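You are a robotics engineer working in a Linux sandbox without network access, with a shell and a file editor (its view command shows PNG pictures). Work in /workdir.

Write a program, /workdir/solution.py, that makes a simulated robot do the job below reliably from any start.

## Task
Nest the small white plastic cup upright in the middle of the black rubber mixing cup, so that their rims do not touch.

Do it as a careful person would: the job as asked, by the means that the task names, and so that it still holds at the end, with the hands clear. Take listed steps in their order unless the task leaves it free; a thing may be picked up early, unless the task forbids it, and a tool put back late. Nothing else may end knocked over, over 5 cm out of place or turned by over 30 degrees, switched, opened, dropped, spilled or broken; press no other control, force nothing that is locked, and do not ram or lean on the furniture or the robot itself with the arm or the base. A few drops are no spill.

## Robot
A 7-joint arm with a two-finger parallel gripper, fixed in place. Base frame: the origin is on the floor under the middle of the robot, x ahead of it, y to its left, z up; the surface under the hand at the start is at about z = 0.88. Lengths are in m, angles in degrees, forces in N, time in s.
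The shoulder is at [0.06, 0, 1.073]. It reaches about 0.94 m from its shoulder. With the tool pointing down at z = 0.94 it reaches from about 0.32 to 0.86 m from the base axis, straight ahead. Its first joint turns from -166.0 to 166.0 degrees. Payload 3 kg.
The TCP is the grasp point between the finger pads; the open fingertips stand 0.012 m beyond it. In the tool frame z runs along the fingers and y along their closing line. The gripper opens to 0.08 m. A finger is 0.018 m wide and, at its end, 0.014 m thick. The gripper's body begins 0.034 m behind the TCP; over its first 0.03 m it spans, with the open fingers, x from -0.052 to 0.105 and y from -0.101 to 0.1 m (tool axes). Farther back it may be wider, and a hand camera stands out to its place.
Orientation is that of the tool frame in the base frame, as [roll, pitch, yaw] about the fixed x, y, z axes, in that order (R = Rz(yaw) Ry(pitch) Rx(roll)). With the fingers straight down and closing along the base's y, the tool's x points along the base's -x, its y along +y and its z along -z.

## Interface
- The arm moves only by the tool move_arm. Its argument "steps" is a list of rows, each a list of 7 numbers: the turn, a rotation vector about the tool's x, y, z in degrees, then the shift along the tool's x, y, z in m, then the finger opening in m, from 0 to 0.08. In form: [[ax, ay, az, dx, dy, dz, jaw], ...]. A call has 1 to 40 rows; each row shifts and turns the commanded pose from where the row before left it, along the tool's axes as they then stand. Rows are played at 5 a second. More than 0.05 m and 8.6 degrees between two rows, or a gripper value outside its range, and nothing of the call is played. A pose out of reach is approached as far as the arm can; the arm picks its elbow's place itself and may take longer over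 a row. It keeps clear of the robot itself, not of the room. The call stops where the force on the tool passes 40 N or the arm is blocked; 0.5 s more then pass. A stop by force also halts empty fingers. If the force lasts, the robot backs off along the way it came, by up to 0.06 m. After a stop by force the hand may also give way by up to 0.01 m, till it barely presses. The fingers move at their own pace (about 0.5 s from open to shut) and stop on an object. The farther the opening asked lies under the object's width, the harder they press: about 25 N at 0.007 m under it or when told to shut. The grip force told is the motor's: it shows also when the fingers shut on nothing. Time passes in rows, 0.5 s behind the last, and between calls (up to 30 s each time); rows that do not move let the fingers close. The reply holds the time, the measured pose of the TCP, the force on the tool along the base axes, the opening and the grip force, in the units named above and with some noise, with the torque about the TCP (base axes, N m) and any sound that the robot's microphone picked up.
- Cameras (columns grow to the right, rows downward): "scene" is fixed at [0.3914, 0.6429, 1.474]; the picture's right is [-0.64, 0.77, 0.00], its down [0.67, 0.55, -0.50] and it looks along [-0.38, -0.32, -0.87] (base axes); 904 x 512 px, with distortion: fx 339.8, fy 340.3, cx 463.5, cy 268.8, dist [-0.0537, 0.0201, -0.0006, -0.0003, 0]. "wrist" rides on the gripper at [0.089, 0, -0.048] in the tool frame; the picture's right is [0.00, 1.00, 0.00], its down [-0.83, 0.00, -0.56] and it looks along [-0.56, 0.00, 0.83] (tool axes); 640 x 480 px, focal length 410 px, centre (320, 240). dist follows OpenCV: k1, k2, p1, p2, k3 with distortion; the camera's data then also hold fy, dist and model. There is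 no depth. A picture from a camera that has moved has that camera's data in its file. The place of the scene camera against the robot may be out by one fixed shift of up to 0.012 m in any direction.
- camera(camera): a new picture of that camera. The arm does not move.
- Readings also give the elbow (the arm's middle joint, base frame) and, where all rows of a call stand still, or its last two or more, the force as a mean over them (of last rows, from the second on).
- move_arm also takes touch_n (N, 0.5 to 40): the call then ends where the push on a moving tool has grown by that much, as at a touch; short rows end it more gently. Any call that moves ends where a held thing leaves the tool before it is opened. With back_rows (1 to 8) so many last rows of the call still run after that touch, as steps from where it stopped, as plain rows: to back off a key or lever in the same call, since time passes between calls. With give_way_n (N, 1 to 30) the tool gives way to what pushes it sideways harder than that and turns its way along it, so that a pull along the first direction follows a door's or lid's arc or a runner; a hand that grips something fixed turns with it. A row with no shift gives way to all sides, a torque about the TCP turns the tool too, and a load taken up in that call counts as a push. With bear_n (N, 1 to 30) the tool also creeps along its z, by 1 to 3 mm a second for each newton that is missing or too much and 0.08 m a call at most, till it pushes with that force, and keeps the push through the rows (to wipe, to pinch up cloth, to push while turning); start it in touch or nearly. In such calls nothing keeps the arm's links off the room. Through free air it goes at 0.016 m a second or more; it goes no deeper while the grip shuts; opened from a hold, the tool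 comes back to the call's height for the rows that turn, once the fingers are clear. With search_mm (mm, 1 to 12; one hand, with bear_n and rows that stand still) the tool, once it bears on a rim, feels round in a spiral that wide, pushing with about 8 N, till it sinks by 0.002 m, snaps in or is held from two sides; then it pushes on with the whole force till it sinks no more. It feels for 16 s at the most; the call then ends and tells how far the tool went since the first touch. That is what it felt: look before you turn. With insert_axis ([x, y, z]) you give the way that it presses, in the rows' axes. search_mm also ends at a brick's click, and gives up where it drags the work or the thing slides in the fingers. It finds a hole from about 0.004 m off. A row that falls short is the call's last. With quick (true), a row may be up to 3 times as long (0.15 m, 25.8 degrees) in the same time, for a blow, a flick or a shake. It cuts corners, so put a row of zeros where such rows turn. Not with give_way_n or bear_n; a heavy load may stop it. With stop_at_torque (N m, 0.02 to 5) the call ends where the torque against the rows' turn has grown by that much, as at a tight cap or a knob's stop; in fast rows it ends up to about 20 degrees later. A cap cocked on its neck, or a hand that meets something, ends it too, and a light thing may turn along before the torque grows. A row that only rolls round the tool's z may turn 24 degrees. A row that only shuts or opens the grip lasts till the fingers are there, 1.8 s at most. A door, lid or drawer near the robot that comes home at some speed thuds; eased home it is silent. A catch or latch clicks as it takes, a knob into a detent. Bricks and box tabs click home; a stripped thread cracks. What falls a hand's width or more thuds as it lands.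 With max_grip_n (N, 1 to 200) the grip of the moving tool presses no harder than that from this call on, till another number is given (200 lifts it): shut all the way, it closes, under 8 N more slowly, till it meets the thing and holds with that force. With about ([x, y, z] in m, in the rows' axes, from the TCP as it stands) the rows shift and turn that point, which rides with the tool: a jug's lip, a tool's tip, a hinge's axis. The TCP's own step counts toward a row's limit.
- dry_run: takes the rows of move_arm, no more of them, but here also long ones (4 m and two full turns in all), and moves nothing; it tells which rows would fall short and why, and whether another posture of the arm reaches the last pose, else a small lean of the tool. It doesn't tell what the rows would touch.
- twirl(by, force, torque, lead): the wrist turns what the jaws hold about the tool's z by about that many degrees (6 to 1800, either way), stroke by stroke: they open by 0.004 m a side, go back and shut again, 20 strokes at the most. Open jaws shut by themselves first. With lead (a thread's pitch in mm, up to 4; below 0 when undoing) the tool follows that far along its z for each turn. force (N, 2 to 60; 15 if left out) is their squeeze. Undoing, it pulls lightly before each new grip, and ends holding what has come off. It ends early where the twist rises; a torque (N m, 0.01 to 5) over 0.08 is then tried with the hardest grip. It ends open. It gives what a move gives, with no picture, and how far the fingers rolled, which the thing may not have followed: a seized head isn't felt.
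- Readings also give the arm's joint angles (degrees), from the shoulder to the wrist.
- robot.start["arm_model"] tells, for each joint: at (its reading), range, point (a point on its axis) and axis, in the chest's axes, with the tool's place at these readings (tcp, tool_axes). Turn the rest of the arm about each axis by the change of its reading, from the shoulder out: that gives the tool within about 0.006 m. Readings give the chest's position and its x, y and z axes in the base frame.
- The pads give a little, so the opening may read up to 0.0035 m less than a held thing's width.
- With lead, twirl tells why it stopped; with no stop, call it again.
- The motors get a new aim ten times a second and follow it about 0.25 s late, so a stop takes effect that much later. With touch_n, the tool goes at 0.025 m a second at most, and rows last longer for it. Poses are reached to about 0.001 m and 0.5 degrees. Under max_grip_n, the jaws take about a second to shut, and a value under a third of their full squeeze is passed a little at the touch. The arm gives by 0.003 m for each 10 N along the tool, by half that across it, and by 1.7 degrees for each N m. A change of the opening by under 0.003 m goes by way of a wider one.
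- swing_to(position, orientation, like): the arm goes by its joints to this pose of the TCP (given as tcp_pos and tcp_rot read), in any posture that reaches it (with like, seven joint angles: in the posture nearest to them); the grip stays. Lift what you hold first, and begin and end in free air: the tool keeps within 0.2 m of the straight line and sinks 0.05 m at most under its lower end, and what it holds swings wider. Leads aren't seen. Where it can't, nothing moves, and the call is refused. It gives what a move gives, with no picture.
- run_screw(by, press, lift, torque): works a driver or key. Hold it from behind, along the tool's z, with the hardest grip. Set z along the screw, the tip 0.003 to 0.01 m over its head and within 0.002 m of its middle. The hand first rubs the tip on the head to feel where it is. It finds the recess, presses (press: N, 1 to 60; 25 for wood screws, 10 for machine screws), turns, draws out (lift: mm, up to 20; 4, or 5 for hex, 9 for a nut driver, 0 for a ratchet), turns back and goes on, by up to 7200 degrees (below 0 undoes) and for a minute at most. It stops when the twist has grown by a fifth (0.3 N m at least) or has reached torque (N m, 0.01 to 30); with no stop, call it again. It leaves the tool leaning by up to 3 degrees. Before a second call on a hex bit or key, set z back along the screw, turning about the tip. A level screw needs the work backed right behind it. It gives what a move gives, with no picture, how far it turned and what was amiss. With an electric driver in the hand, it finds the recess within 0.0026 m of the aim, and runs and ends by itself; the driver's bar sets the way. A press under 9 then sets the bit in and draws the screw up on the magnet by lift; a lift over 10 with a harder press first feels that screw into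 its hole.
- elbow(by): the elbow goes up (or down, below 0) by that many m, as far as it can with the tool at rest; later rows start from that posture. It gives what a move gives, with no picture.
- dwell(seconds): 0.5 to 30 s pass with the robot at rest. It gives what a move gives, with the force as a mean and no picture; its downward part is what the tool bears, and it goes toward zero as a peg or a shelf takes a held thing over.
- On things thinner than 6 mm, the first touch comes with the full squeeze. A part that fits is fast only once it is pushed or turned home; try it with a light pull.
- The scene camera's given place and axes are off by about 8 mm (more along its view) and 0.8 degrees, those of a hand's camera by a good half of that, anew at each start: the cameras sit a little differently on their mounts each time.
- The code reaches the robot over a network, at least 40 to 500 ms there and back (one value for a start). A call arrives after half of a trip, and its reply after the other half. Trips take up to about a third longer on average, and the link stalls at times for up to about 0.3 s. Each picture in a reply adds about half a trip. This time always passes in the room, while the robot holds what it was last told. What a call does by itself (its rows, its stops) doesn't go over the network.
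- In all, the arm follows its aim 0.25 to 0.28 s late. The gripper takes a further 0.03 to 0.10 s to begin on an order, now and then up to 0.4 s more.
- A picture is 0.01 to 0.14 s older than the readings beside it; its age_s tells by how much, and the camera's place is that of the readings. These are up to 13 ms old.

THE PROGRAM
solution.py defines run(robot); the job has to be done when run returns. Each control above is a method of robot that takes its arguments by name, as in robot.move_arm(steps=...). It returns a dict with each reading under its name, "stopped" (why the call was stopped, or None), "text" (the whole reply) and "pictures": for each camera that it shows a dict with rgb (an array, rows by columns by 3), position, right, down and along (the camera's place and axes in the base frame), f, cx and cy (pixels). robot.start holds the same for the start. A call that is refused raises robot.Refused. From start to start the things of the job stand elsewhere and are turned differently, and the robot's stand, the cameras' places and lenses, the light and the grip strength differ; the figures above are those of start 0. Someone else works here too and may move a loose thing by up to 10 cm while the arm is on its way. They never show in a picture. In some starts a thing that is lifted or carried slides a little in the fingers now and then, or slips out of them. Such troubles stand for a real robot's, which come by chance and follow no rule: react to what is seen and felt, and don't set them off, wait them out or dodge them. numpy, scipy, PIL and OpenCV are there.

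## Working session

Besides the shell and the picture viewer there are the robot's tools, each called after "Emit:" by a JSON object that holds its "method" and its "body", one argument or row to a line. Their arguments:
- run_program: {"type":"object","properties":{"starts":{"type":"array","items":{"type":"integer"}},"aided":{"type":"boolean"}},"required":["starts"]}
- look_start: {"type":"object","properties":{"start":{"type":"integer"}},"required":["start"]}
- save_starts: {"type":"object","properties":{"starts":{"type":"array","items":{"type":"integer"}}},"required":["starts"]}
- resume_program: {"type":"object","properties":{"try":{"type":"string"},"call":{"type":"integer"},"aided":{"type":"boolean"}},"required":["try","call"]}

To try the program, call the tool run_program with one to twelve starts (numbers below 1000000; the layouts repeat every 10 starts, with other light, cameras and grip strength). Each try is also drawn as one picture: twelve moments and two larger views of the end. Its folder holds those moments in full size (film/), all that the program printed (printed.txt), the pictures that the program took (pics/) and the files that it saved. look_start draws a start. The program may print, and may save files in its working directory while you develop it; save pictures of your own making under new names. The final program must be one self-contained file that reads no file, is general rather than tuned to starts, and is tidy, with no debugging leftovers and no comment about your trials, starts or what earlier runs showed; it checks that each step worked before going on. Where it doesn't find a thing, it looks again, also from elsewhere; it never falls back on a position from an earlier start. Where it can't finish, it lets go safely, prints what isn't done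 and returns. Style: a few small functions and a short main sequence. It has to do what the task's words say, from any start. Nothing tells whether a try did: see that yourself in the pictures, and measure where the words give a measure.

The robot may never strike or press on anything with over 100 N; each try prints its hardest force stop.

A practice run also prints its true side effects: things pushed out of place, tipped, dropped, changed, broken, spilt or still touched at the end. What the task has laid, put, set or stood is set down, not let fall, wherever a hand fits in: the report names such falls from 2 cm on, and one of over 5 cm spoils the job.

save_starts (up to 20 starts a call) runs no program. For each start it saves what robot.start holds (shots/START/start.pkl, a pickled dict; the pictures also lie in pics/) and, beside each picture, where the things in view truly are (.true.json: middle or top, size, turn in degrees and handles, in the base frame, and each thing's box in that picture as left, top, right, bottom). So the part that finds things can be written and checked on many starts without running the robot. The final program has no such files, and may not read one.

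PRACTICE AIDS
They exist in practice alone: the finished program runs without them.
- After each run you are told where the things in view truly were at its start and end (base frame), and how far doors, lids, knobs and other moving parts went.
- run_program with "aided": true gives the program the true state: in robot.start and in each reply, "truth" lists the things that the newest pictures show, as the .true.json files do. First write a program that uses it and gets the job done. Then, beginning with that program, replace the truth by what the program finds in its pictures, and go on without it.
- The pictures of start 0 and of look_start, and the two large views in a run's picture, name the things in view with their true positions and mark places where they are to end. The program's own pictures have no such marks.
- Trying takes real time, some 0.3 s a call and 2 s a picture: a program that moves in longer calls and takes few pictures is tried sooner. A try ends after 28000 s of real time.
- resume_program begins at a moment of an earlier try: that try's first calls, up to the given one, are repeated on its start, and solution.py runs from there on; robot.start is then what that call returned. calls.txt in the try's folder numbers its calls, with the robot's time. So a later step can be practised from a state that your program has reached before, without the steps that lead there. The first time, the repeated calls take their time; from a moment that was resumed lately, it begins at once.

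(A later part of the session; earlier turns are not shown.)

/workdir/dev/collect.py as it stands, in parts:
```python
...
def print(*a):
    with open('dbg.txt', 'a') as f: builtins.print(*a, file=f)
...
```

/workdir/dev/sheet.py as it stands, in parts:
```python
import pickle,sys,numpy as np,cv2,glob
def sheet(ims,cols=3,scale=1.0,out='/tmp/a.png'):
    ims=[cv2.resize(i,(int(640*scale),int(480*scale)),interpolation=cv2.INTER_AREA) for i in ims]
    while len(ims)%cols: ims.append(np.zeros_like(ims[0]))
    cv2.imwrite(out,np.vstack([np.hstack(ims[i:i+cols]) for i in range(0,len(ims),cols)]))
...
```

Emit:
{"method": "resume_program", "body": {
  "try": "007_start3",
  "call": 26,
  "aided": true
}}

```text
start 3: the program ran to its end; ended at 74 s after 9 calls; force stops 0; side effects: cup is still touched; picture: runs/012_start3/film.png
truly, at the start (base frame, m): plastic cup middle [0.253, 0.713, 0.914], turned 166.0 degrees; rubber mixing cup middle [0.734, 0.229, 0.92], turned 63.0 degrees; cover cap bag middle [0.252, 0.389, 0.974]; spirit level middle [0.095, 0.62, 0.914], turned -87.0 degrees; hinge pack middle [0.247, 0.375, 0.921], turned -94.0 degrees; lid middle [0.392, 0.44, 1.08], turned -90.0 degrees; wall plug middle [0.24, 0.61, 0.885], turned -40.0 degrees; fittings carton middle [0.315, 0.37, 0.929], turned -94.0 degrees; hand wipe tub middle [0.392, 0.44, 0.982], turned -90.0 degrees
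truly, at the end (base frame, m): plastic cup middle [0.251, 0.713, 0.915], turned 173.0 degrees; rubber mixing cup middle [0.734, 0.229, 0.92], turned 63.0 degrees; hanger screw middle [0.24, 0.8, 0.884], turned 70.0 degrees; wall plug middle [0.24, 0.61, 0.885], turned -40.0 degrees; spirit level middle [0.095, 0.62, 0.914], turned -87.0 degrees; sealant cartridge middle [0.365, 0.866, 0.903], turned 2.0 degrees; wall plug middle [0.411, 0.632, 0.887], turned 125.0 degrees; wall plug middle [0.426, 0.644, 0.887], turned 125.0 degrees; wall plug middle [0.438, 0.655, 0.887], turned -50.0 degrees; wall plug middle [0.451, 0.667, 0.887], turned 128.0 degrees; carpenter pencil middle [0.405, 0.847, 0.883], turned -87.0 degrees; wall plug middle [0.453, 0.61, 0.887], turned 136.0 degrees; wall plug middle [0.465, 0.621, 0.887], turned -47.0 degrees; wall plug tub middle [0.48, 0.635, 0.942], turned -50.0 degrees; wall plug box middle [0.47, 0.646, 1.026], turned -140.0 degrees; wall plug middle [0.477, 0.634, 0.887], turned -54.0 degrees
truly, parts that move: sander battery release key turns from 0 (shut) to 12 (open) degrees: -0 at the start, -0 to -0 on the way, -0 at the end; drill driver chuck turns from 0 (shut) to 360 (open) degrees: -0 at the start, -0 to -0 on the way, -0 at the end
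0 None None None None [([0.253, 0.713, 0.914], 0, 166.0)]
22 0.022 0.1 [0.2, 0.4, 0.0] 43.8 [([0.253, 0.713, 0.914], 0, 166.0)]
3 0.0317 0.1 [0.5, -0.3, -0.3] 50.0 [([0.253, 0.713, 0.914], 0, 166.0)]
22 0.0219 0.1 [-0.3, 0.6, 0.5] 51.6 [([0.251, 0.714, 0.914], 0, 172.0)]
6 0.0335 0.0 [0.0, -0.8, -0.2] 57.8 [([0.251, 0.713, 0.915], 0, 173.0)]
22 0.0231 0.1 [-0.9, -0.2, 0.3] 60.0 [([0.251, 0.713, 0.914], 0, 172.0)]
10 0.0334 0.0 [0.2, -0.2, -0.5] 66.2 [([0.251, 0.713, 0.914], 0, 173.0)]
22 0.0217 0.1 [1.1, 0.1, -0.6] 68.1 [([0.251, 0.713, 0.914], 0, 173.0)]
200 0.0333 0.1 [0.7, -0.4, 0.3] 74.3 [([0.251, 0.713, 0.915], 0, 173.0)]
```

```bash
cd /workdir && cat > dev/see.py <<'E'
from dataclasses import dataclass
import cv2
import numpy as np
from scipy.ndimage import map_coordinates
from scipy.optimize import least_squares
from scipy.spatial.transform import Rotation as Rot

TABLE = 0.88
UP = np.array([0, 0, 1.0])
SHOULDER = np.array([0.06, 0, 1.073])

# Weights of log(R, G, B) that make a cup stand out from what lies behind it by 1 or more.
PALE, DARK, BRIGHT = (-4, 0, 4), (-1.8, 0, 0.8), (2, 0, 0)


@dataclass
class Cup:
    name: str
    rim: float
    foot: float
    height: float
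    colour: tuple
    floor: float = TABLE
    top: np.ndarray = None


def ring(count):
    angles = np.linspace(0, 2 * np.pi, count, endpoint=False)
    return np.c_[np.cos(angles), np.sin(angles), np.zeros(count)]


def project(picture, points, mount):
    axes = np.array([picture['right'], picture['down'], picture['along']])
    local = ((points - picture['position']) @ axes.T - mount[:3]) @ Rot.from_rotvec(mount[3:]).as_matrix().T
    flat = local[..., :2] / np.maximum(local[..., 2:], 1e-3)
    square = np.minimum((flat ** 2).sum(-1, keepdims=True), 3)
    k1, k2 = picture.get('dist', (0, 0))[:2]
    return flat * (1 + k1 * square + k2 * square ** 2) * picture['f'] + (picture['cx'], picture['cy'])


def shade(picture, colour):
    image = np.log(cv2.GaussianBlur(picture['rgb'].astype(np.float32), (0, 0), 0.9) + 8) @ np.float32(colour)
    if 'hidden' in picture:
        cv2.fillConvexPoly(image, picture['hidden'], np.nan)
    return image


def sample(image, pixels):
    return map_coordinates(image, [pixels[..., 1], pixels[..., 0]], order=1, cval=np.nan)


def rim_shows(cup, picture, top, spokes):
    """Where the rim, and not the foot, makes the cup's outline."""
    normals = spokes - UP * (cup.rim - cup.foot) / cup.height
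    return ((picture['position'] - top - spokes * cup.rim) * normals).sum(-1) < 0


def spot(cup, picture, mount, near=SHOULDER, within=1.0):
    steps = np.arange(-within, within, 0.004)
    x, y = np.meshgrid(near[0] + steps, near[1] + steps)
    tops = np.c_[x.ravel(), y.ravel(), np.full(x.size, cup.floor + cup.height)]
    radius = np.linalg.norm((tops - SHOULDER)[:, :2], axis=1)
    image, spokes = shade(picture, cup.colour), ring(24)
    size = np.array(image.shape[::-1])
    tops = tops[(radius > 0.3) & (radius < 0.95) & (abs(project(picture, tops, mount) / size - 0.5) < 0.55).all(1)][:, None]
    if not len(tops):
        return None, 0
    at_rim = rim_shows(cup, picture, tops, spokes)[..., None]
    inner, outer = (sample(image, project(picture, tops + np.where(at_rim, spokes * cup.rim * k, spokes * cup.foot * k - UP * cup.height), mount)) for k in (0.82, 1.2))
    body = np.nan_to_num(inner, nan=0).sum(1, keepdims=True) / np.maximum(np.isfinite(inner).sum(1, keepdims=True), 1)
    contrast = np.clip(np.minimum(inner, body) - outer, -1, 1)
    score = np.nansum(contrast, 1) / np.maximum(np.isfinite(contrast).sum(1), 14)
    return tops[:, 0], score
E
cat > dev/t_spot.py <<'E'
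import sys,pickle,json,time; sys.path.insert(0,'dev')
from see import *
np.set_printoptions(precision=3,suppress=True,linewidth=200)
S=Cup('plastic cup',.0367,.026,.068,PALE);B=Cup('rubber mixing cup',.0613,.039,.081,DARK)
for s in range(20):
    p=pickle.load(open(f'shots/{s}/start.pkl','rb'))['pictures']['scene']
    T={x['name']:x for f in('scene','wrist') for x in json.load(open(f'shots/{s}/pics/000_{f}.true.json'))['things']}
    T0={x['name']:x for f in('scene','wrist') for k in (s%10,s%10+10) for x in json.load(open(f'shots/{k}/pics/000_{f}.true.json'))['things']}
    o=[]
    for c in(S,B):
        t=time.time();tops,sc=spot(c,p,np.zeros(6));t=time.time()-t
        d=np.linalg.norm(tops[:,:2]-T0[c.name]['centre'][:2],axis=1)
        k=np.argmax(np.where(d>.05,sc,-1));j=np.argmax(np.where(d<.05,sc,-1))
        o.append('true %.2f (%2.0f mm) other %.2f %s %.1fs'%(sc[j],d[j]*1e3,sc[k],tops[k,:2],t))
    print(s,*o,sep=' | ')
E
python dev/t_spot.py
```

```text
0 | true 1.00 (12 mm) other 0.69 [0.332 0.792] 1.5s | true 0.93 (11 mm) other 0.35 [0.36  0.512] 1.3s
1 | true 1.00 ( 4 mm) other 0.66 [0.752 0.604] 1.5s | true 0.97 (11 mm) other 0.40 [-0.076  0.272] 1.7s
2 | true 1.00 (12 mm) other 0.59 [0.68  0.164] 0.6s | true 0.87 (19 mm) other 0.24 [0.4  0.52] 0.6s
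3 | true 1.00 ( 6 mm) other 0.67 [ 0.724 -0.356] 1.0s | true 0.94 ( 2 mm) other 0.41 [-0.456  0.372] 0.9s
4 | true 1.00 (11 mm) other 0.76 [0.78  0.604] 0.8s | true 0.85 (24 mm) other 0.40 [-0.076  0.268] 0.9s
5 | true 1.00 ( 9 mm) other 0.49 [ 0.8   -0.036] 1.2s | true 0.97 (21 mm) other 0.28 [0.624 0.5  ] 1.2s
6 | true 0.93 (11 mm) other 0.59 [ 0.98  -0.208] 0.8s | true 0.90 ( 2 mm) other 0.33 [-0.232  0.268] 0.7s
7 | true 1.00 (22 mm) other 0.53 [ 0.532 -0.364] 0.6s | true 0.94 (40 mm) other 0.58 [0.704 0.116] 0.5s
8 | true 1.00 (13 mm) other 0.66 [ 0.676 -0.348] 0.9s | true 0.95 (18 mm) other 0.50 [0.652 0.732] 0.9s
9 | true 0.67 ( 6 mm) other 0.51 [ 0.56  -0.268] 0.5s | true 0.58 (14 mm) other 0.28 [0.352 0.88 ] 0.5s
10 | true 1.00 ( 5 mm) other 0.57 [0.472 0.644] 1.3s | true 0.96 (13 mm) other 0.36 [0.372 0.672] 1.2s
11 | true 1.00 ( 8 mm) other 0.71 [0.752 0.608] 1.3s | true 0.95 (11 mm) other 0.40 [-0.088  0.264] 1.1s
12 | true 0.96 ( 6 mm) other 0.68 [ 0.684 -0.34 ] 0.7s | true 0.91 (15 mm) other 0.44 [ 0.332 -0.14 ] 0.7s
13 | true 1.00 (21 mm) other 0.50 [ 0.632 -0.376] 1.2s | true 0.94 (25 mm) other 0.28 [-0.52  -0.276] 1.1s
14 | true 1.00 ( 4 mm) other 0.62 [0.752 0.608] 0.7s | true 0.90 (24 mm) other 0.31 [0.912 0.408] 0.7s
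15 | true 0.94 (13 mm) other 0.66 [0.364 0.724] 1.2s | true 0.88 (12 mm) other 0.35 [-0.232  0.196] 0.9s
16 | true 0.87 ( 7 mm) other 0.55 [0.672 0.22 ] 0.6s | true 0.92 ( 6 mm) other 0.42 [-0.04   0.404] 0.6s
17 | true 1.00 (10 mm) other 0.60 [0.716 0.588] 1.3s | true 0.93 (14 mm) other 0.38 [0.92  0.364] 1.2s
18 | true 1.00 (13 mm) other 0.47 [0.84  0.164] 0.7s | true 0.97 (38 mm) other 0.75 [0.836 0.196] 0.7s
19 | true 0.72 (30 mm) other 0.53 [0.348 0.096] 0.9s | true 0.58 (25 mm) other 0.42 [0.328 0.356] 0.7s
```

```bash
cd /workdir && python - <<'E'
s=open('dev/see.py').read()
s=s[:s.index('def spot(')]
s=s.replace("    colour: tuple\n","    colour: tuple\n    tone: tuple\n")
s+='''def spot(cup, picture, mount, near=SHOULDER, within=1.0):
    steps = np.arange(-within, within, 0.004)
    x, y = np.meshgrid(near[0] + steps, near[1] + steps)
    tops = np.c_[x.ravel(), y.ravel(), np.full(x.size, cup.floor + cup.height)]
    image, spokes = shade(picture, cup.colour), ring(24)
    radius = np.linalg.norm((tops - SHOULDER)[:, :2], axis=1)
    framed = (abs(project(picture, tops, mount) / image.shape[::-1] - 0.5) < 0.55).all(1)
    tops = tops[framed & (radius > 0.3) & (radius < 0.95), None]
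    outline = np.where(rim_shows(cup, picture, tops, spokes)[..., None], spokes * cup.rim, spokes * cup.foot - UP * cup.height)
    inside, outside = (project(picture, tops + outline * (k, k, 1), mount) for k in (0.82, 1.2))
    inner, tone = sample(image, inside), sample(shade(picture, (1, 0, 0)), inside)
    count = np.maximum(np.isfinite(inner).sum(1, keepdims=True), 1)
    contrast = np.clip(np.minimum(inner, np.nansum(inner, 1, keepdims=True) / count) - sample(image, outside), -1, 1)
    score = np.nansum(contrast, 1) / np.maximum(np.isfinite(contrast).sum(1), 14)
    tone = np.nansum(tone, 1) / count[:, 0]
    score[(tone < cup.tone[0]) | (tone > cup.tone[1])] = 0
    return tops[:, 0], score


def edge_points(image, circle, reach):
    """The strongest outward fall of the image within reach (pixels) of a projected circle."""
    tangent = np.roll(circle, -1, 0) - np.roll(circle, 1, 0)
    normals = tangent[:, ::-1] * (1, -1) / np.linalg.norm(tangent, axis=1, keepdims=True)
    normals *= np.sign((normals * (circle - circle.mean(0))).sum())
    offsets = np.arange(-reach - 1.5, reach + 1.6, 0.25)
    profile = sample(image, circle[:, None] + normals[:, None] * offsets[:, None])
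    fall = profile[:, :-12] - profile[:, 12:]
    best = np.nan_to_num(fall).argmax(1)
    return circle + normals * offsets[best + 6, None], normals, fall.max(1)


def fit_circle(pictures, colour, centre, radius, arcs, mount, spread):
    spokes = ring(90)
    images = [shade(picture, colour) for picture in pictures]
    prior = values = np.r_[centre, radius, mount]
    def circle(picture, v):
        return project(picture, v[:3] + spokes * v[3], v[4:])
    for reach in (16, 8, 4, 3):
        edges = [edge_points(image, circle(picture, values), reach) for picture, image in zip(pictures, images)]
        def misses(v):
            return [((circle(picture, v) - points) * normals).sum(1)[arc(spokes) & (fall > 0.25)] for picture, arc, (points, normals, fall) in zip(pictures, arcs, edges)]
        def residuals(steps):
            miss = np.concatenate(misses(prior + steps * spread))
            scale = reach / 6
            return np.r_[np.sign(miss) * np.sqrt(np.log1p((miss / scale) ** 2)) * scale, steps]
        values = prior + least_squares(residuals, (values - prior) / spread).x * spread
    share = [(abs(miss) < 1.5).sum() / max((arc(spokes) & np.isfinite(fall)).sum(), 15) for miss, arc, (_, _, fall) in zip(misses(values), arcs, edges)]
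    return values, share
'''
open('dev/see.py','w').write(s)
E
cat > dev/t_fit.py <<'E'
import sys,pickle,json,time; sys.path.insert(0,'dev')
from see import *
np.set_printoptions(precision=1,suppress=True,linewidth=220,floatmode='fixed')
CAL=np.r_[.02,.02,.002,.001,[.005]*3,[.008]*3]; ONE=np.r_[.02,.02,[1e-6]*8]
def best(c,p,m,near,w=.15):
    tops,sc=spot(c,p,m,near,w)
    if not len(sc): return None,0
    return tops[sc>sc.max()-.01].mean(0),sc.max()
def truth(r,c):
    return next((np.array(x['centre'][:2]) for x in r['truth'] if x['name']==c.name),np.full(2,np.nan))
def arc(c,p,top): return lambda sp: rim_shows(c,p,top,sp)
for s in map(int,sys.argv[1:]):
    S=Cup('plastic cup',.0367,.026,.068,PALE,(4.15,9));B=Cup('rubber mixing cup',.0613,.039,.081,DARK,(0,4.45))
    L=pickle.load(open(f'runs/007_start{s}/log.pkl','rb'));m=np.zeros(6);print('==',s)
    for tag,c in(('B',B),('W',S)):
        V=[r for t,r,_ in L if t==tag];P=[r['pictures']['wrist'] for r in V];tr=truth(V[0],c)
        F=[best(c,p,m,tr) for p in P]
        P=[p for p,f in zip(P,F) if f[1]>.6];top=np.mean([f[0] for f in F if f[1]>.6],0)
        t=time.time();v,sh=fit_circle(P,c.colour,top,c.rim,[arc(c,p,top) for p in P],m,CAL);m=v[4:];c.top=v[:3]
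        print(tag,'spot',[round(float(f[1]),2) for f in F],'err',(v[:2]-tr)*1e3,'z r',(v[2:4]-[c.floor+c.height,0])*1e3,'mount',m[:3]*1e3,np.degrees(m[3:]),'share',np.round(sh,2).tolist(),'%.1fs'%(time.time()-t))
    for t,r,mv in L:
        for c in {'hover':[S],'over':[B],'in':[B],'up':[B,'n'],'N':[B,'n']}.get(t,[]):
            p=dict(r['pictures']['wrist']);near=B.top if c=='n' else c.top;w=.03 if c=='n' else .15
            if c=='n': c=Cup('plastic cup',.0367,.026,.068,BRIGHT,(4.,9),.884)
            if t in('over','in'):
                R=Rot.from_euler('xyz',mv['tcp_rot'],degrees=True);top=mv['tcp_pos']+R.apply([0,0,.012])+UP*.015
                pts=np.r_[top+ring(24)*.045,top-UP*.075+ring(24)*.031];p['hidden']=cv2.convexHull(project(p,pts,m).astype(np.int32))
            top,sc=best(c,p,m,near,w)
            if top is None: print('  ',t,'none');continue
            v,sh=fit_circle([p],c.colour,top,c.rim,[arc(c,p,top)],m,ONE)
            print('  ',t,c.name[0],'%.2f'%sc,(top[:2]-truth(r,c))*1e3,'->',(v[:2]-truth(r,c))*1e3,'%.2f'%sh[0])
E
python dev/t_fit.py 0 1 3 4 > /tmp/o1 & python dev/t_fit.py 6 7 9 > /tmp/o2; wait; cat /tmp/o1 /tmp/o2
```

```text
== 0
B spot [1.0, 1.0, 1.0, 1.0, 1.0] err [-0.2  1.0] z r [-2.1 61.4] mount [4.5 7.8 4.1] [ 0.3 -0.1 -0.1] share [1.0, 1.0, 1.0, 1.0, 0.96] 0.1s
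W spot [0.88, 1.0, 0.85, 1.0, 0.89] err [-0.1  1.0] z r [-2.2 37.0] mount [4.0 8.2 3.9] [ 0.2 -0.2 -0.2] share [0.99, 1.0, 0.95, 1.0, 0.97] 0.1s
   hover p 0.79 [7.9 7.0] -> [9.8 8.2] 0.28
   over r 0.79 [-0.8  2.3] -> [-1.4  0.9] 1.00
   over r 0.86 [5.8 1.0] -> [-0.5  0.4] 0.39
   in r 0.46 [11.8  5.0] -> [6.2 2.1] 0.08
   up r 0.95 [ 5.8 -1.0] -> [-3.3  1.5] 0.39
   up p 0.96 [0.8 1.0] -> [-4.2  0.8] 0.57
   N r 1.00 [-2.5  0.2] -> [-1.0  1.0] 1.00
   N p 1.00 [2.4 2.2] -> [-1.3  1.4] 1.00
   N r 1.00 [-0.2  1.0] -> [-0.4  1.0] 1.00
   N p 1.00 [-1.2  1.0] -> [-0.9  1.5] 1.00
== 1
B spot [1.0, 1.0, 1.0, 1.0, 1.0] err [0.4 1.0] z r [-2.5 60.9] mount [-1.0 -6.0 -2.5] [ 0.2 -0.0 -0.1] share [0.99, 1.0, 1.0, 1.0, 1.0] 0.1s
W spot [0.99, 1.0, 0.88, 1.0, 0.99] err [0.5 1.5] z r [-3.7 37.2] mount [-2.4 -5.4 -1.7] [ 0.0 -0.3  0.0] share [1.0, 1.0, 1.0, 1.0, 1.0] 0.1s
   hover p 0.95 [-1.5  3.5] -> [-4.0  2.8] 0.48
   over r 1.00 [0.5 0.1] -> [1.4 1.3] 0.42
   over r 1.00 [8.0 2.2] -> [2.5 0.5] 0.29
   in r 0.56 [ 6.4 -1.0] -> [3.3 0.2] 0.06
   up r 0.95 [-7.0  0.4] -> [-3.9  2.2] 0.32
   up p 0.73 [-7.6 -3.0] -> [-2.3 -2.1] 0.58
   N r 1.00 [-0.8  0.5] -> [-0.2  1.7] 0.44
   N p 1.00 [1.7 1.0] -> [-0.6  0.6] 1.00
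   N r 1.00 [0.4 2.2] -> [0.4 0.2] 0.53
   N p 1.00 [-0.4  1.0] -> [-0.5  1.3] 1.00
== 3
B spot [1.0, 1.0, 1.0, 1.0, 1.0] err [1.2 0.7] z r [-2.7 60.5] mount [-4.2 -2.0 -4.4] [-0.1  0.4 -0.1] share [0.98, 1.0, 1.0, 1.0, 0.93] 0.1s
W spot [1.0, 1.0, 0.86, 1.0, 0.98] err [1.2 1.1] z r [-3.8 37.3] mount [-5.6 -1.5 -3.3] [-0.3  0.1 -0.1] share [1.0, 1.0, 1.0, 1.0, 1.0] 0.1s
   hover p 0.81 [-0.8  1.1] -> [-3.3  4.1] 0.44
   over r 0.99 [-12.8   2.7] -> [-0.4  0.9] 0.56
   over r 1.00 [9.2 0.7] -> [3.6 0.6] 0.24
   in r 0.76 [-4.8 -1.3] -> [-25.8  -8.4] 0.13
   up r 0.91 [-4.8  0.7] -> [-3.7  3.4] 0.23
   up p 0.82 [ 1.2 -1.3] -> [-2.6  0.9] 0.46
   N r 1.00 [-4.0 -0.9] -> [0.7 1.4] 0.53
   N p 0.97 [5.2 4.7] -> [1.3 1.2] 1.00
   N r 1.00 [-0.8  0.7] -> [ 1.4 -0.4] 0.42
   N p 1.00 [1.6 2.1] -> [1.3 1.8] 0.99
== 4
B spot [1.0, 1.0, 1.0, 1.0, 1.0] err [1.1 0.2] z r [-2.7 61.5] mount [-2.4  1.1 -0.7] [ 0.1 -0.2 -0.3] share [0.96, 1.0, 1.0, 1.0, 1.0] 0.1s
W spot [1.0, 1.0, 0.89, 1.0, 0.97] err [1.1 0.3] z r [-2.6 37.4] mount [-2.6  2.4 -1.9] [-0.1 -0.2 -0.4] share [1.0, 1.0, 1.0, 1.0, 1.0] 0.1s
   hover p 0.84 [-0.9  2.3] -> [-0.7  1.3] 0.75
   over r 0.86 [-0.9 -1.1] -> [-0.2  0.1] 1.00
   over r 1.00 [2.6 4.0] -> [0.6 0.4] 1.00
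   in r 0.53 [-4.9 -5.8] -> [0.9 0.6] 0.57
   up r 0.95 [-10.9  -1.8] -> [0.6 0.4] 0.76
   up p 0.83 [4.1 3.2] -> [-0.4 -0.1] 0.87
   N r 1.00 [-2.0 -1.0] -> [-0.1 -0.1] 1.00
   N p 1.00 [ 3.1 -1.8] -> [ 0.6 -0.1] 0.98
   N r 1.00 [0.2 0.2] -> [0.5 0.5] 1.00
   N p 1.00 [0.6 0.6] -> [0.7 1.0] 0.98
== 6
B spot [1.0, 1.0, 1.0, 1.0, 1.0] err [-0.9 -0.6] z r [-2.5 62.1] mount [-0.3 -2.5  4.3] [ 0.0 -0.2 -0.0] share [0.91, 1.0, 1.0, 1.0, 0.98] 0.1s
W spot [0.92, 1.0, 1.0, 1.0, 1.0] err [-0.4 -0.3] z r [-2.8 37.5] mount [-0.5 -2.5  8.3] [-0.1 -0.3 -0.0] share [0.99, 1.0, 1.0, 1.0, 1.0] 0.1s
   hover p 1.00 [-2.4 -4.3] -> [-0.1 -1.0] 1.00
   over r 1.00 [-10.9  -6.6] -> [-2.0 -1.8] 0.89
   over r 1.00 [ 3.7 -1.3] -> [-0.7 -1.2] 0.39
   in r 0.23 [29.1 25.4] -> [29.1 25.4] 0.00
   up r 0.79 [-1.9  6.4] -> [-4.6  8.4] 0.17
   up p 0.04 [ 344.1 -471.6] -> [ 356.7 -469.3] 0.16
   N r 1.00 [-2.3 -1.8] -> [-1.5 -0.8] 0.61
   N p 0.23 [ 306.1 -471.6] -> [ 311.7 -473.1] 0.03
   N r 1.00 [-1.2 -1.0] -> [-1.3 -1.2] 0.74
   N p 0.31 [ 316.1 -475.6] -> [ 324.1 -470.3] 0.13
== 7
B spot [1.0, 1.0, 1.0, 1.0, 1.0] err [-0.9 -0.6] z r [-2.5 61.4] mount [-1.7 -1.6  0.9] [ 0.2 -0.1 -0.0] share [1.0, 1.0, 1.0, 1.0, 0.99] 0.1s
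W spot [1.0, 1.0, 0.89, 1.0, 1.0] err [-0.9 -0.2] z r [-3.3 37.5] mount [-3.0 -0.5  2.0] [-0.1 -0.3  0.1] share [1.0, 1.0, 0.98, 1.0, 1.0] 0.1s
   hover p 0.80 [ 1.1 -0.2] -> [-3.9  0.3] 0.60
   over r 0.93 [-1.9 -3.6] -> [-2.2 -0.6] 0.81
   over r 1.00 [ 2.8 -1.4] -> [-0.5 -1.4] 0.48
   in r 0.51 [-2.9 -2.6] -> [-0.0 -1.6] 0.17
   up r 1.00 [-10.9  -4.6] -> [-4.0 -0.7] 0.43
   up p 0.59 [ 3.1 -2.6] -> [-3.5 -1.2] 0.75
   N r 1.00 [-2.5 -0.9] -> [-1.5 -0.2] 0.71
   N p 1.00 [ 1.1 -0.6] -> [-1.4 -0.3] 0.86
   N r 1.00 [-1.9  0.4] -> [-1.1 -1.1] 0.80
   N p 1.00 [-1.7 -0.6] -> [-2.7 -0.2] 0.59
== 9
B spot [1.0, 1.0, 1.0, 1.0, 1.0] err [-0.9  0.2] z r [-2.7 60.6] mount [ 0.4  3.9 -2.7] [ 0.0 -0.1 -0.1] share [0.9, 1.0, 1.0, 1.0, 0.86] 0.1s
W spot [1.0, 1.0, 0.82, 1.0, 0.97] err [-0.7  0.4] z r [-2.6 36.8] mount [-0.3  4.5 -3.3] [-0.1 -0.2 -0.2] share [1.0, 1.0, 1.0, 1.0, 1.0] 0.1s
   hover p 0.88 [-2.7  2.4] -> [-0.9  3.9] 0.52
   over r 0.86 [-1.2  1.6] -> [-2.3  0.8] 0.64
   over r 0.93 [ 5.1 -3.8] -> [ 0.3 -0.9] 0.27
   in r 0.78 [-6.9 -1.8] -> [-4.2 -3.0] 0.42
   up r 0.87 [-2.9  6.2] -> [-2.5  3.8] 0.31
   up p 0.69 [-9.9  2.2] -> [-3.1  2.3] 0.48
   N r 1.00 [-2.9  1.3] -> [-1.0  1.4] 0.52
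   N p 1.00 [ 0.8 -4.5] -> [-1.3  0.2] 1.00
   N r 1.00 [-0.5  1.0] -> [-0.4 -0.3] 0.46
   N p 1.00 [-1.1  0.2] -> [-0.6  0.2] 1.00
```

```bash
cd /workdir && cat > dev/t_res.py <<'E'
import sys,pickle,json,time; sys.path.insert(0,'dev')
from see import *
import matplotlib; matplotlib.use('Agg'); import matplotlib.pyplot as plt
CAL=np.r_[.02,.02,.002,.001,[.005]*3,[.008]*3]
fig,ax=plt.subplots(4,2,figsize=(14,10))
for i,s in enumerate((0,1,3,9)):
    S=Cup('plastic cup',.0367,.026,.068,PALE,(4.15,9));B=Cup('rubber mixing cup',.0613,.039,.081,DARK,(0,4.45))
    L=pickle.load(open(f'runs/007_start{s}/log.pkl','rb'));m=np.zeros(6)
    for j,(tag,c) in enumerate((('B',B),('W',S))):
        V=[r for t,r,_ in L if t==tag];P=[r['pictures']['wrist'] for r in V]
        T=next(x for x in V[0]['truth'] if x['name']==c.name);top=np.r_[T['centre'][:2],.88+c.height]
        v,sh=fit_circle(P,c.colour,top,c.rim,[(lambda sp,p=p:rim_shows(c,p,top,sp)) for p in P],m,CAL);m=v[4:]
        for p in P:
            ci=project(p,v[:3]+ring(180)*v[3],m);q,n,f=edge_points(shade(p,c.colour),ci,4)
            ax[i,j].plot(np.arange(180)*2,((q-ci)*n).sum(1),lw=.7)
        ax[i,j].set_ylim(-3,3);ax[i,j].set_title(f"{s} {tag} yaw {T['yaw']} {T['size']}")
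plt.tight_layout();plt.savefig('/tmp/a.png',dpi=80)
E
python dev/t_res.py
```

```text
Traceback (most recent call last):
  File "/workdir/dev/t_res.py", line 3, in <module>
    import matplotlib; matplotlib.use('Agg'); import matplotlib.pyplot as plt
    ^^^^^^^^^^^^^^^^^
ModuleNotFoundError: No module named 'matplotlib'
```

View /tmp/a.png

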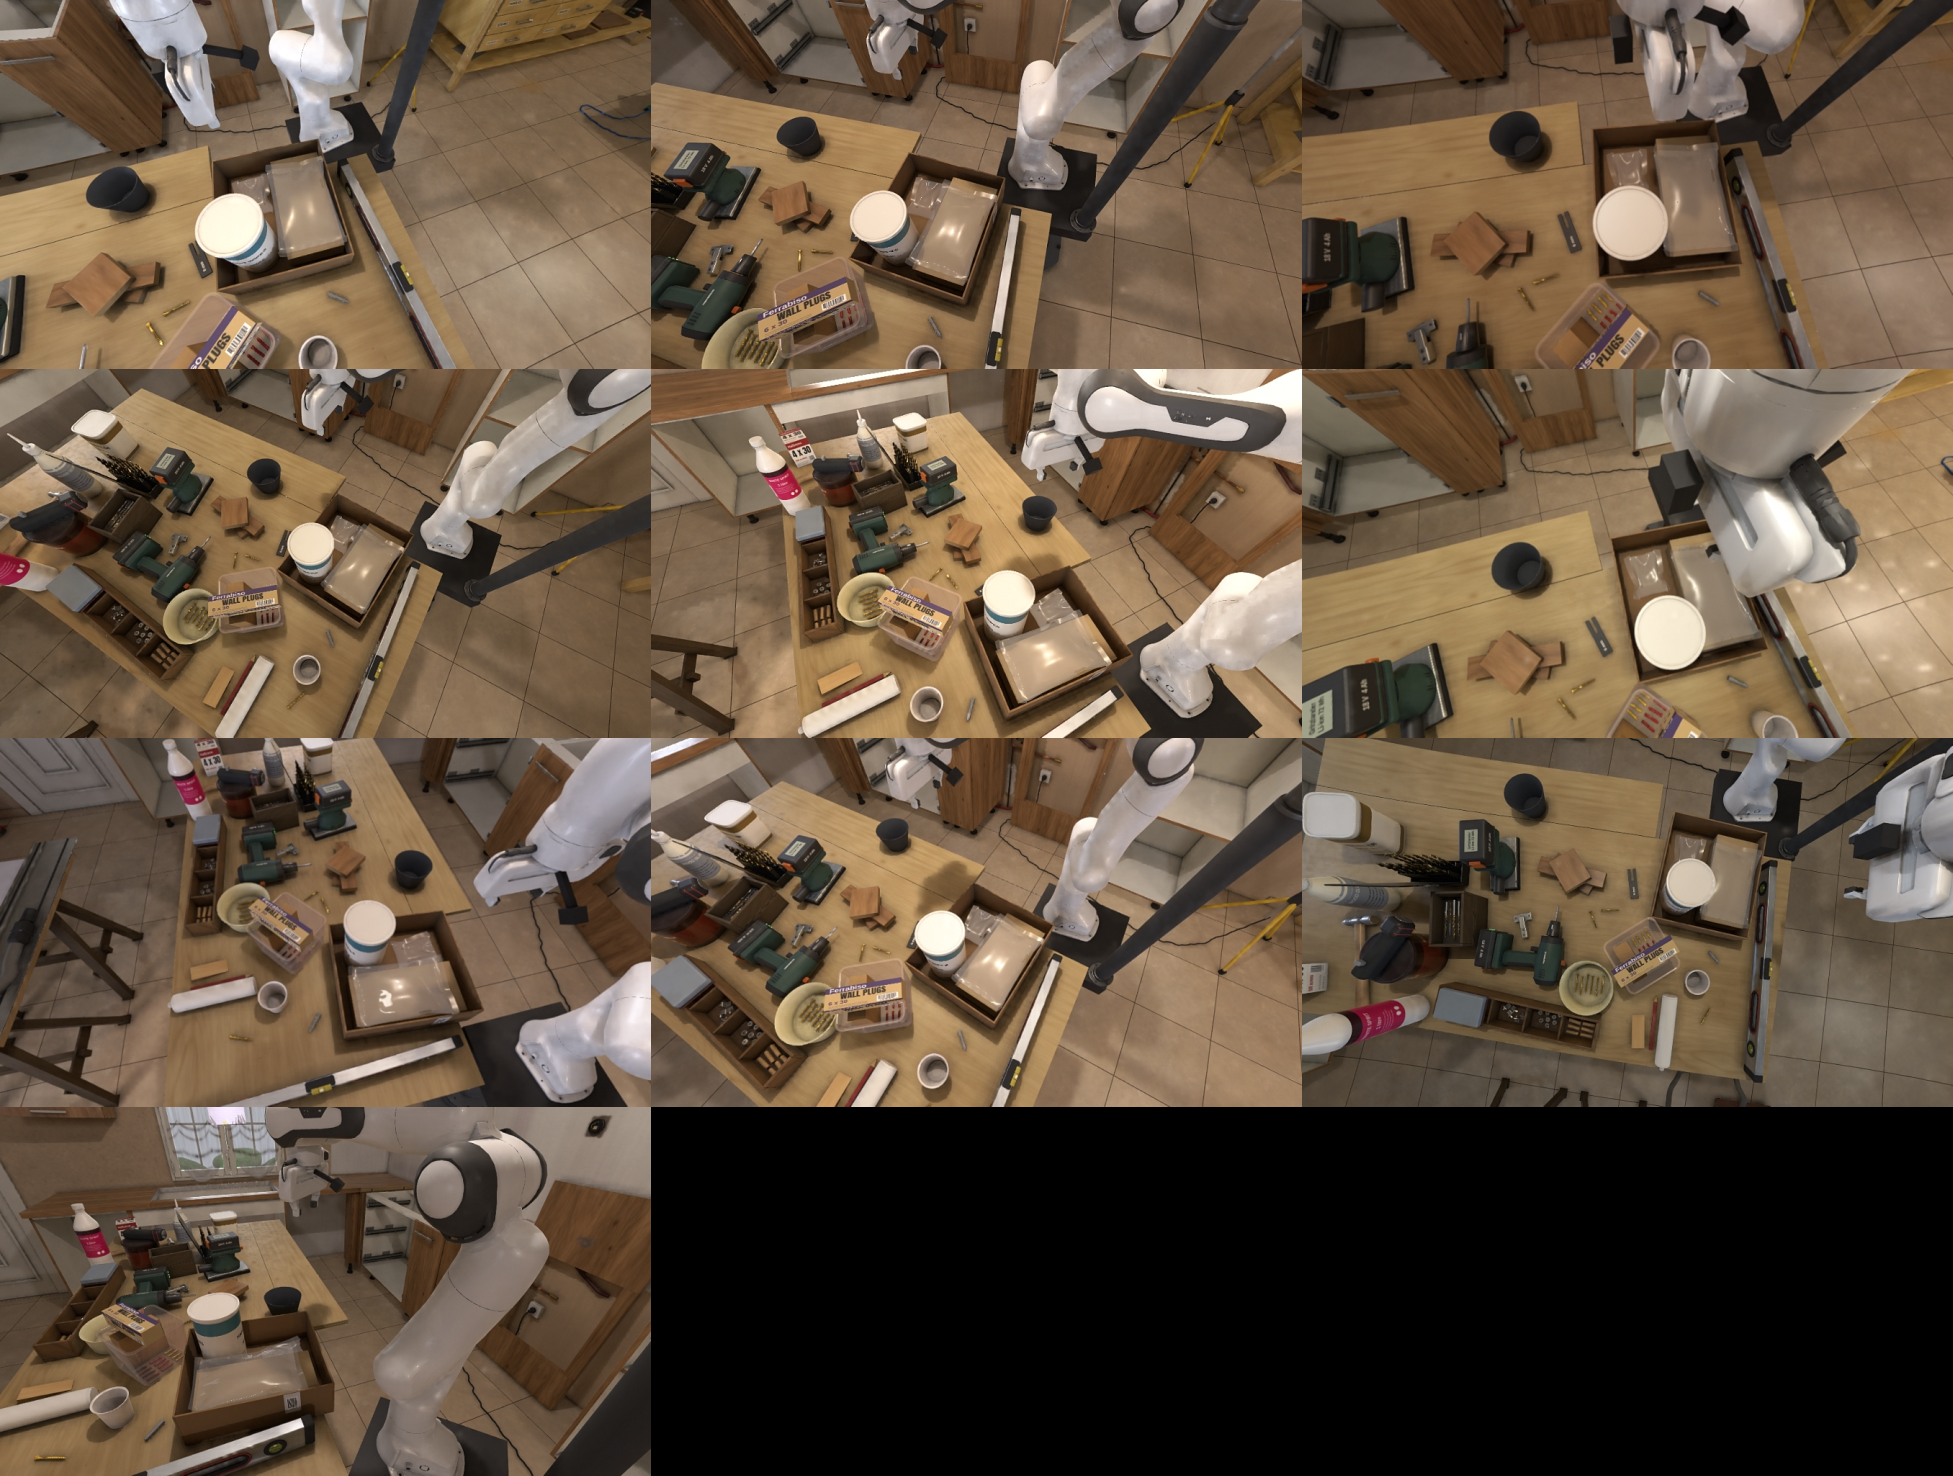

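```bash
cd /workdir && python - <<'E'
s=open('dev/t_res.py').read()
s=s.replace("import matplotlib; matplotlib.use('Agg'); import matplotlib.pyplot as plt\n","").replace("fig,ax=plt.subplots(4,2,figsize=(14,10))\n","")
s=s[:s.index("        for p in P:")]+'''        E=[]
        for p in P:
            ci=project(p,v[:3]+ring(180)*v[3],m);q,n,f=edge_points(shade(p,c.colour),ci,3);E.append(((q-ci)*n).sum(1))
        E=np.array(E);F=np.fft.rfft(E,axis=1)/90
        print(s,tag,T['yaw'],'mean',np.round(F[:,0].real/2,2),'h1',np.round(abs(F[:,1]),2),'h2',np.round(abs(F[:,2]),2),'h2 of mean',np.round(abs(F.mean(0)[2]),2),'rms',np.round(E.std(),2))
'''
open('dev/t_res.py','w').write(s)
s=open('dev/t_fit.py').read()
s=s.replace("c.top=v[:3]\n","c.top=v[:3];dz=v[2]-c.floor-c.height;c.height+=dz;c.rim=v[3]\n").replace("(v[2:4]-[c.floor+c.height,0])*1e3","np.r_[dz,v[3]]*1e3")
s=s.replace("Cup('plastic cup',.0367,.026,.068,BRIGHT","Cup('plastic cup',S.rim,.026,S.height,BRIGHT")
s=s.replace("print('  ',t,c.name[0],'%.2f'%sc,(top[:2]-truth(r,c))*1e3,'->',(v[:2]-truth(r,c))*1e3,'%.2f'%sh[0])","print('  ',t,c.name[0],'%.2f'%sc,(v[:2]-truth(r,c))*1e3,'%.2f'%sh[0],end=';')")
s=s.replace("print('==',s)","print('\\n==',s)")
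open('dev/t_fit.py','w').write(s)
E
python dev/t_res.py; python dev/t_fit.py 0 1 3 4 > /tmp/o1 & python dev/t_fit.py 6 7 9 > /tmp/o2; wait; cat /tmp/o1 /tmp/o2 | grep -v spot
```

```text
0 B 81.0 mean [ 0.11  0.08 -0.07 -0.05  0.04] h1 [0.18 0.18 0.05 0.11 0.09] h2 [0.14 0.04 0.13 0.07 0.21] h2 of mean 0.09 rms 0.3
0 W -90.0 mean [-0.05  0.08  0.02 -0.01 -0.11] h1 [0.06 0.24 0.38 0.23 0.05] h2 [0.12 0.08 0.28 0.15 0.18] h2 of mean 0.15 rms 0.37
1 B -124.0 mean [ 0.07  0.06 -0.05 -0.04  0.06] h1 [0.22 0.39 0.32 0.07 0.16] h2 [0.24 0.22 0.2  0.15 0.25] h2 of mean 0.2 rms 0.35
1 W -5.0 mean [-0.06  0.04  0.   -0.12 -0.06] h1 [0.11 0.21 0.37 0.05 0.09] h2 [0.19 0.14 0.28 0.25 0.2 ] h2 of mean 0.16 rms 0.45
3 B 63.0 mean [ 0.14 -0.04 -0.06 -0.07  0.18] h1 [0.35 0.3  0.06 0.18 0.52] h2 [0.4  0.14 0.23 0.08 0.47] h2 of mean 0.23 rms 0.42
3 W 166.0 mean [-0.07  0.05 -0.01 -0.16 -0.21] h1 [0.06 0.06 0.52 0.29 0.37] h2 [0.18 0.3  0.4  0.35 0.37] h2 of mean 0.26 rms 0.51
9 B -110.0 mean [ 0.28  0.01 -0.02 -0.06  0.23] h1 [0.49 0.25 0.14 0.18 0.33] h2 [0.55 0.04 0.28 0.16 0.49] h2 of mean 0.25 rms 0.58
9 W 119.0 mean [ 0.05 -0.   -0.04 -0.09 -0.01] h1 [0.41 0.3  0.19 0.08 0.07] h2 [0.13 0.04 0.23 0.2  0.21] h2 of mean 0.12 rms 0.39

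== 0
   hover p 0.74 [12.8  7.1] 0.24;   over r 0.82 [-0.1  1.2] 1.00;   over r 0.91 [-0.3  0.6] 1.00;   in r 0.49 [-0.0  0.2] 0.73;   up r 0.95 [-0.3  0.3] 0.86;   up p 0.97 [-1.6  0.9] 0.70;   N r 1.00 [-0.2  1.1] 1.00;   N p 1.00 [-0.3  1.7] 1.00;   N r 1.00 [-0.2  1.0] 1.00;   N p 1.00 [-0.5  1.4] 1.00;
== 1
   hover p 0.96 [1.7 0.8] 0.69;   over r 1.00 [1.4 1.0] 1.00;   over r 1.00 [2.3 0.6] 1.00;   in r 0.67 [2.4 0.5] 0.36;   up r 0.95 [0.7 1.1] 0.60;   up p 0.66 [1.8 0.2] 0.75;   N r 1.00 [0.3 0.9] 1.00;   N p 1.00 [1.1 1.1] 1.00;   N r 1.00 [0.4 1.0] 1.00;   N p 1.00 [0.2 0.9] 1.00;
== 3
   hover p 0.89 [1.8 1.9] 0.59;   over r 1.00 [2.2 2.0] 1.00;   over r 1.00 [2.7 1.2] 0.71;   in r 0.76 [-1.9  2.4] 0.39;   up r 0.92 [-0.4  1.6] 0.39;   up p 0.86 [1.8 2.1] 0.58;   N r 1.00 [0.8 0.7] 1.00;   N p 1.00 [2.9 1.8] 1.00;   N r 1.00 [1.2 0.9] 1.00;   N p 1.00 [2.1 1.6] 1.00;
== 4
   hover p 0.86 [2.7 0.0] 1.00;   over r 0.86 [1.3 0.4] 0.96;   over r 1.00 [1.2 0.6] 0.44;   in r 0.60 [1.2 1.5] 0.34;   up r 0.95 [4.8 1.3] 0.36;   up p 0.86 [2.5 0.7] 1.00;   N r 1.00 [0.9 0.1] 1.00;   N p 1.00 [1.5 0.0] 1.00;   N r 1.00 [1.0 0.4] 1.00;   N p 1.00 [1.2 0.3] 1.00;
== 6
   hover p 1.00 [-0.4 -0.2] 1.00;   over r 1.00 [-1.2 -1.7] 0.81;   over r 1.00 [ 0.5 -0.7] 0.63;   in r 0.21 [ 0.6 -1.3] 0.67;   up r 0.79 [-1.0  8.7] 0.16;   up p 0.06 [ 361.2 -467.3] 0.14;   N r 1.00 [-0.2 -0.4] 0.54;   N p 0.26 [ 311.9 -470.6] 0.07;   N r 1.00 [-0.8 -1.6] 0.53;   N p 0.29 [ 332.8 -469.0] 0.12;
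== 7
   hover p 0.89 [ 0.6 -1.1] 0.77;   over r 0.93 [-0.5 -0.2] 1.00;   over r 1.00 [-0.0 -1.0] 1.00;   in r 0.60 [ 0.1 -1.2] 0.64;   up r 1.00 [ 0.1 -1.4] 0.86;   up p 0.67 [ 0.4 -0.9] 1.00;   N r 1.00 [-0.7 -0.5] 1.00;   N p 1.00 [-0.3  0.0] 1.00;   N r 1.00 [-0.9 -0.7] 1.00;   N p 1.00 [-1.4 -0.6] 1.00;
== 9
   hover p 0.95 [-0.5  0.6] 0.66;   over r 0.93 [ 0.4 -0.0] 1.00;   over r 1.00 [-0.0 -0.5] 1.00;   in r 0.93 [-0.2 -1.1] 0.69;   up r 0.88 [-0.2 -0.8] 0.52;   up p 0.65 [-0.6  0.2] 0.73;   N r 1.00 [-1.0  0.3] 1.00;   N p 1.00 [-0.1 -0.4] 0.98;   N r 1.00 [-0.9  0.2] 1.00;   N p 1.00 [-0.4 -0.0] 1.00;
```

```bash
cd /workdir && cat >> dev/see.py <<'E'


def tall_things(pictures, mount, cup):
    """Points around a cup that stand higher than it: where the pictures agree on a clear pattern."""
    steps = np.arange(-0.2, 0.2, 0.002)
    heights = np.arange(TABLE, TABLE + 0.23, 0.005)
    x, y = np.meshgrid(cup.top[0] + steps, cup.top[1] + steps)
    images = [shade(picture, (0.5, 0.5, 0)) for picture in pictures]
    agreement = []
    for z in heights:
        flat = np.array([sample(image, project(picture, np.dstack([x, y, np.full_like(x, z)]), mount)) for picture, image in zip(pictures, images)])
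        seen = np.isfinite(flat)
        flat = np.nan_to_num(flat)
        seen = minimum_filter(seen, (1, 5, 5))
        detail = (flat - uniform_filter(flat, (1, 5, 5))) * seen
        count = seen.sum(0)
        own = uniform_filter((detail ** 2).sum(0) * (count - 1), 7)
        shared = uniform_filter(detail.sum(0) ** 2 - (detail ** 2).sum(0), 7)
        agreement.append(shared / (own + 12 * 0.015 ** 2) * (count >= 3))
    agreement = np.array(agreement)
    z = heights[agreement.argmax(0)]
    return x, y, z, agreement
E
sed -i 's/import map_coordinates/import map_coordinates, minimum_filter, uniform_filter/' dev/see.py
cat > dev/t_map.py <<'E'
import sys,pickle,json,time; sys.path.insert(0,'dev')
from see import *
CAL=np.r_[.02,.02,.002,.001,[.005]*3,[.008]*3];out=[]
for s in map(int,sys.argv[1:]):
    c=Cup('plastic cup',.0367,.026,.068,PALE,(4.15,9))
    L=pickle.load(open(f'runs/007_start{s}/log.pkl','rb'));m=np.zeros(6)
    V=[r for t,r,_ in L if t=='W'];P=[r['pictures']['wrist'] for r in V]
    T=next(x for x in V[0]['truth'] if x['name']==c.name);top=np.r_[T['centre'][:2],.88+c.height]
    v,sh=fit_circle(P,c.colour,top,c.rim,[(lambda sp,p=p:rim_shows(c,p,top,sp)) for p in P],m,CAL);m=v[4:];c.top=v[:3]
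    for p in P: p['hidden']=np.int32([[250,350],[420,350],[500,480],[170,480]])
    t=time.time();x,y,z,A=tall_things(P,m,c);print(time.time()-t)
    ims=[]
    uv=project(P[1],np.dstack([x,y,x*0+1.0]),m).astype(np.float32);ims.append(cv2.remap(P[1]['rgb'][...,::-1].copy(),uv[...,0],uv[...,1],1))
    for thr in(.6,.75):
        im=cv2.applyColorMap(np.uint8((z-.88)/.23*255),cv2.COLORMAP_JET);im[A.max(0)<thr]=0;cv2.circle(im,(100,100),55,(255,255,255),1);ims.append(im)
    out.append(cv2.resize(np.vstack(ims),None,fx=1.6,fy=1.6,interpolation=0))
cv2.imwrite('/tmp/a.png',np.hstack(out))
E
python dev/t_map.py 0 1 3 4 7 9
```

```text
1.0546014308929443
1.0311484336853027
1.0275726318359375
1.0370824337005615
1.0543229579925537
1.0221576690673828
```

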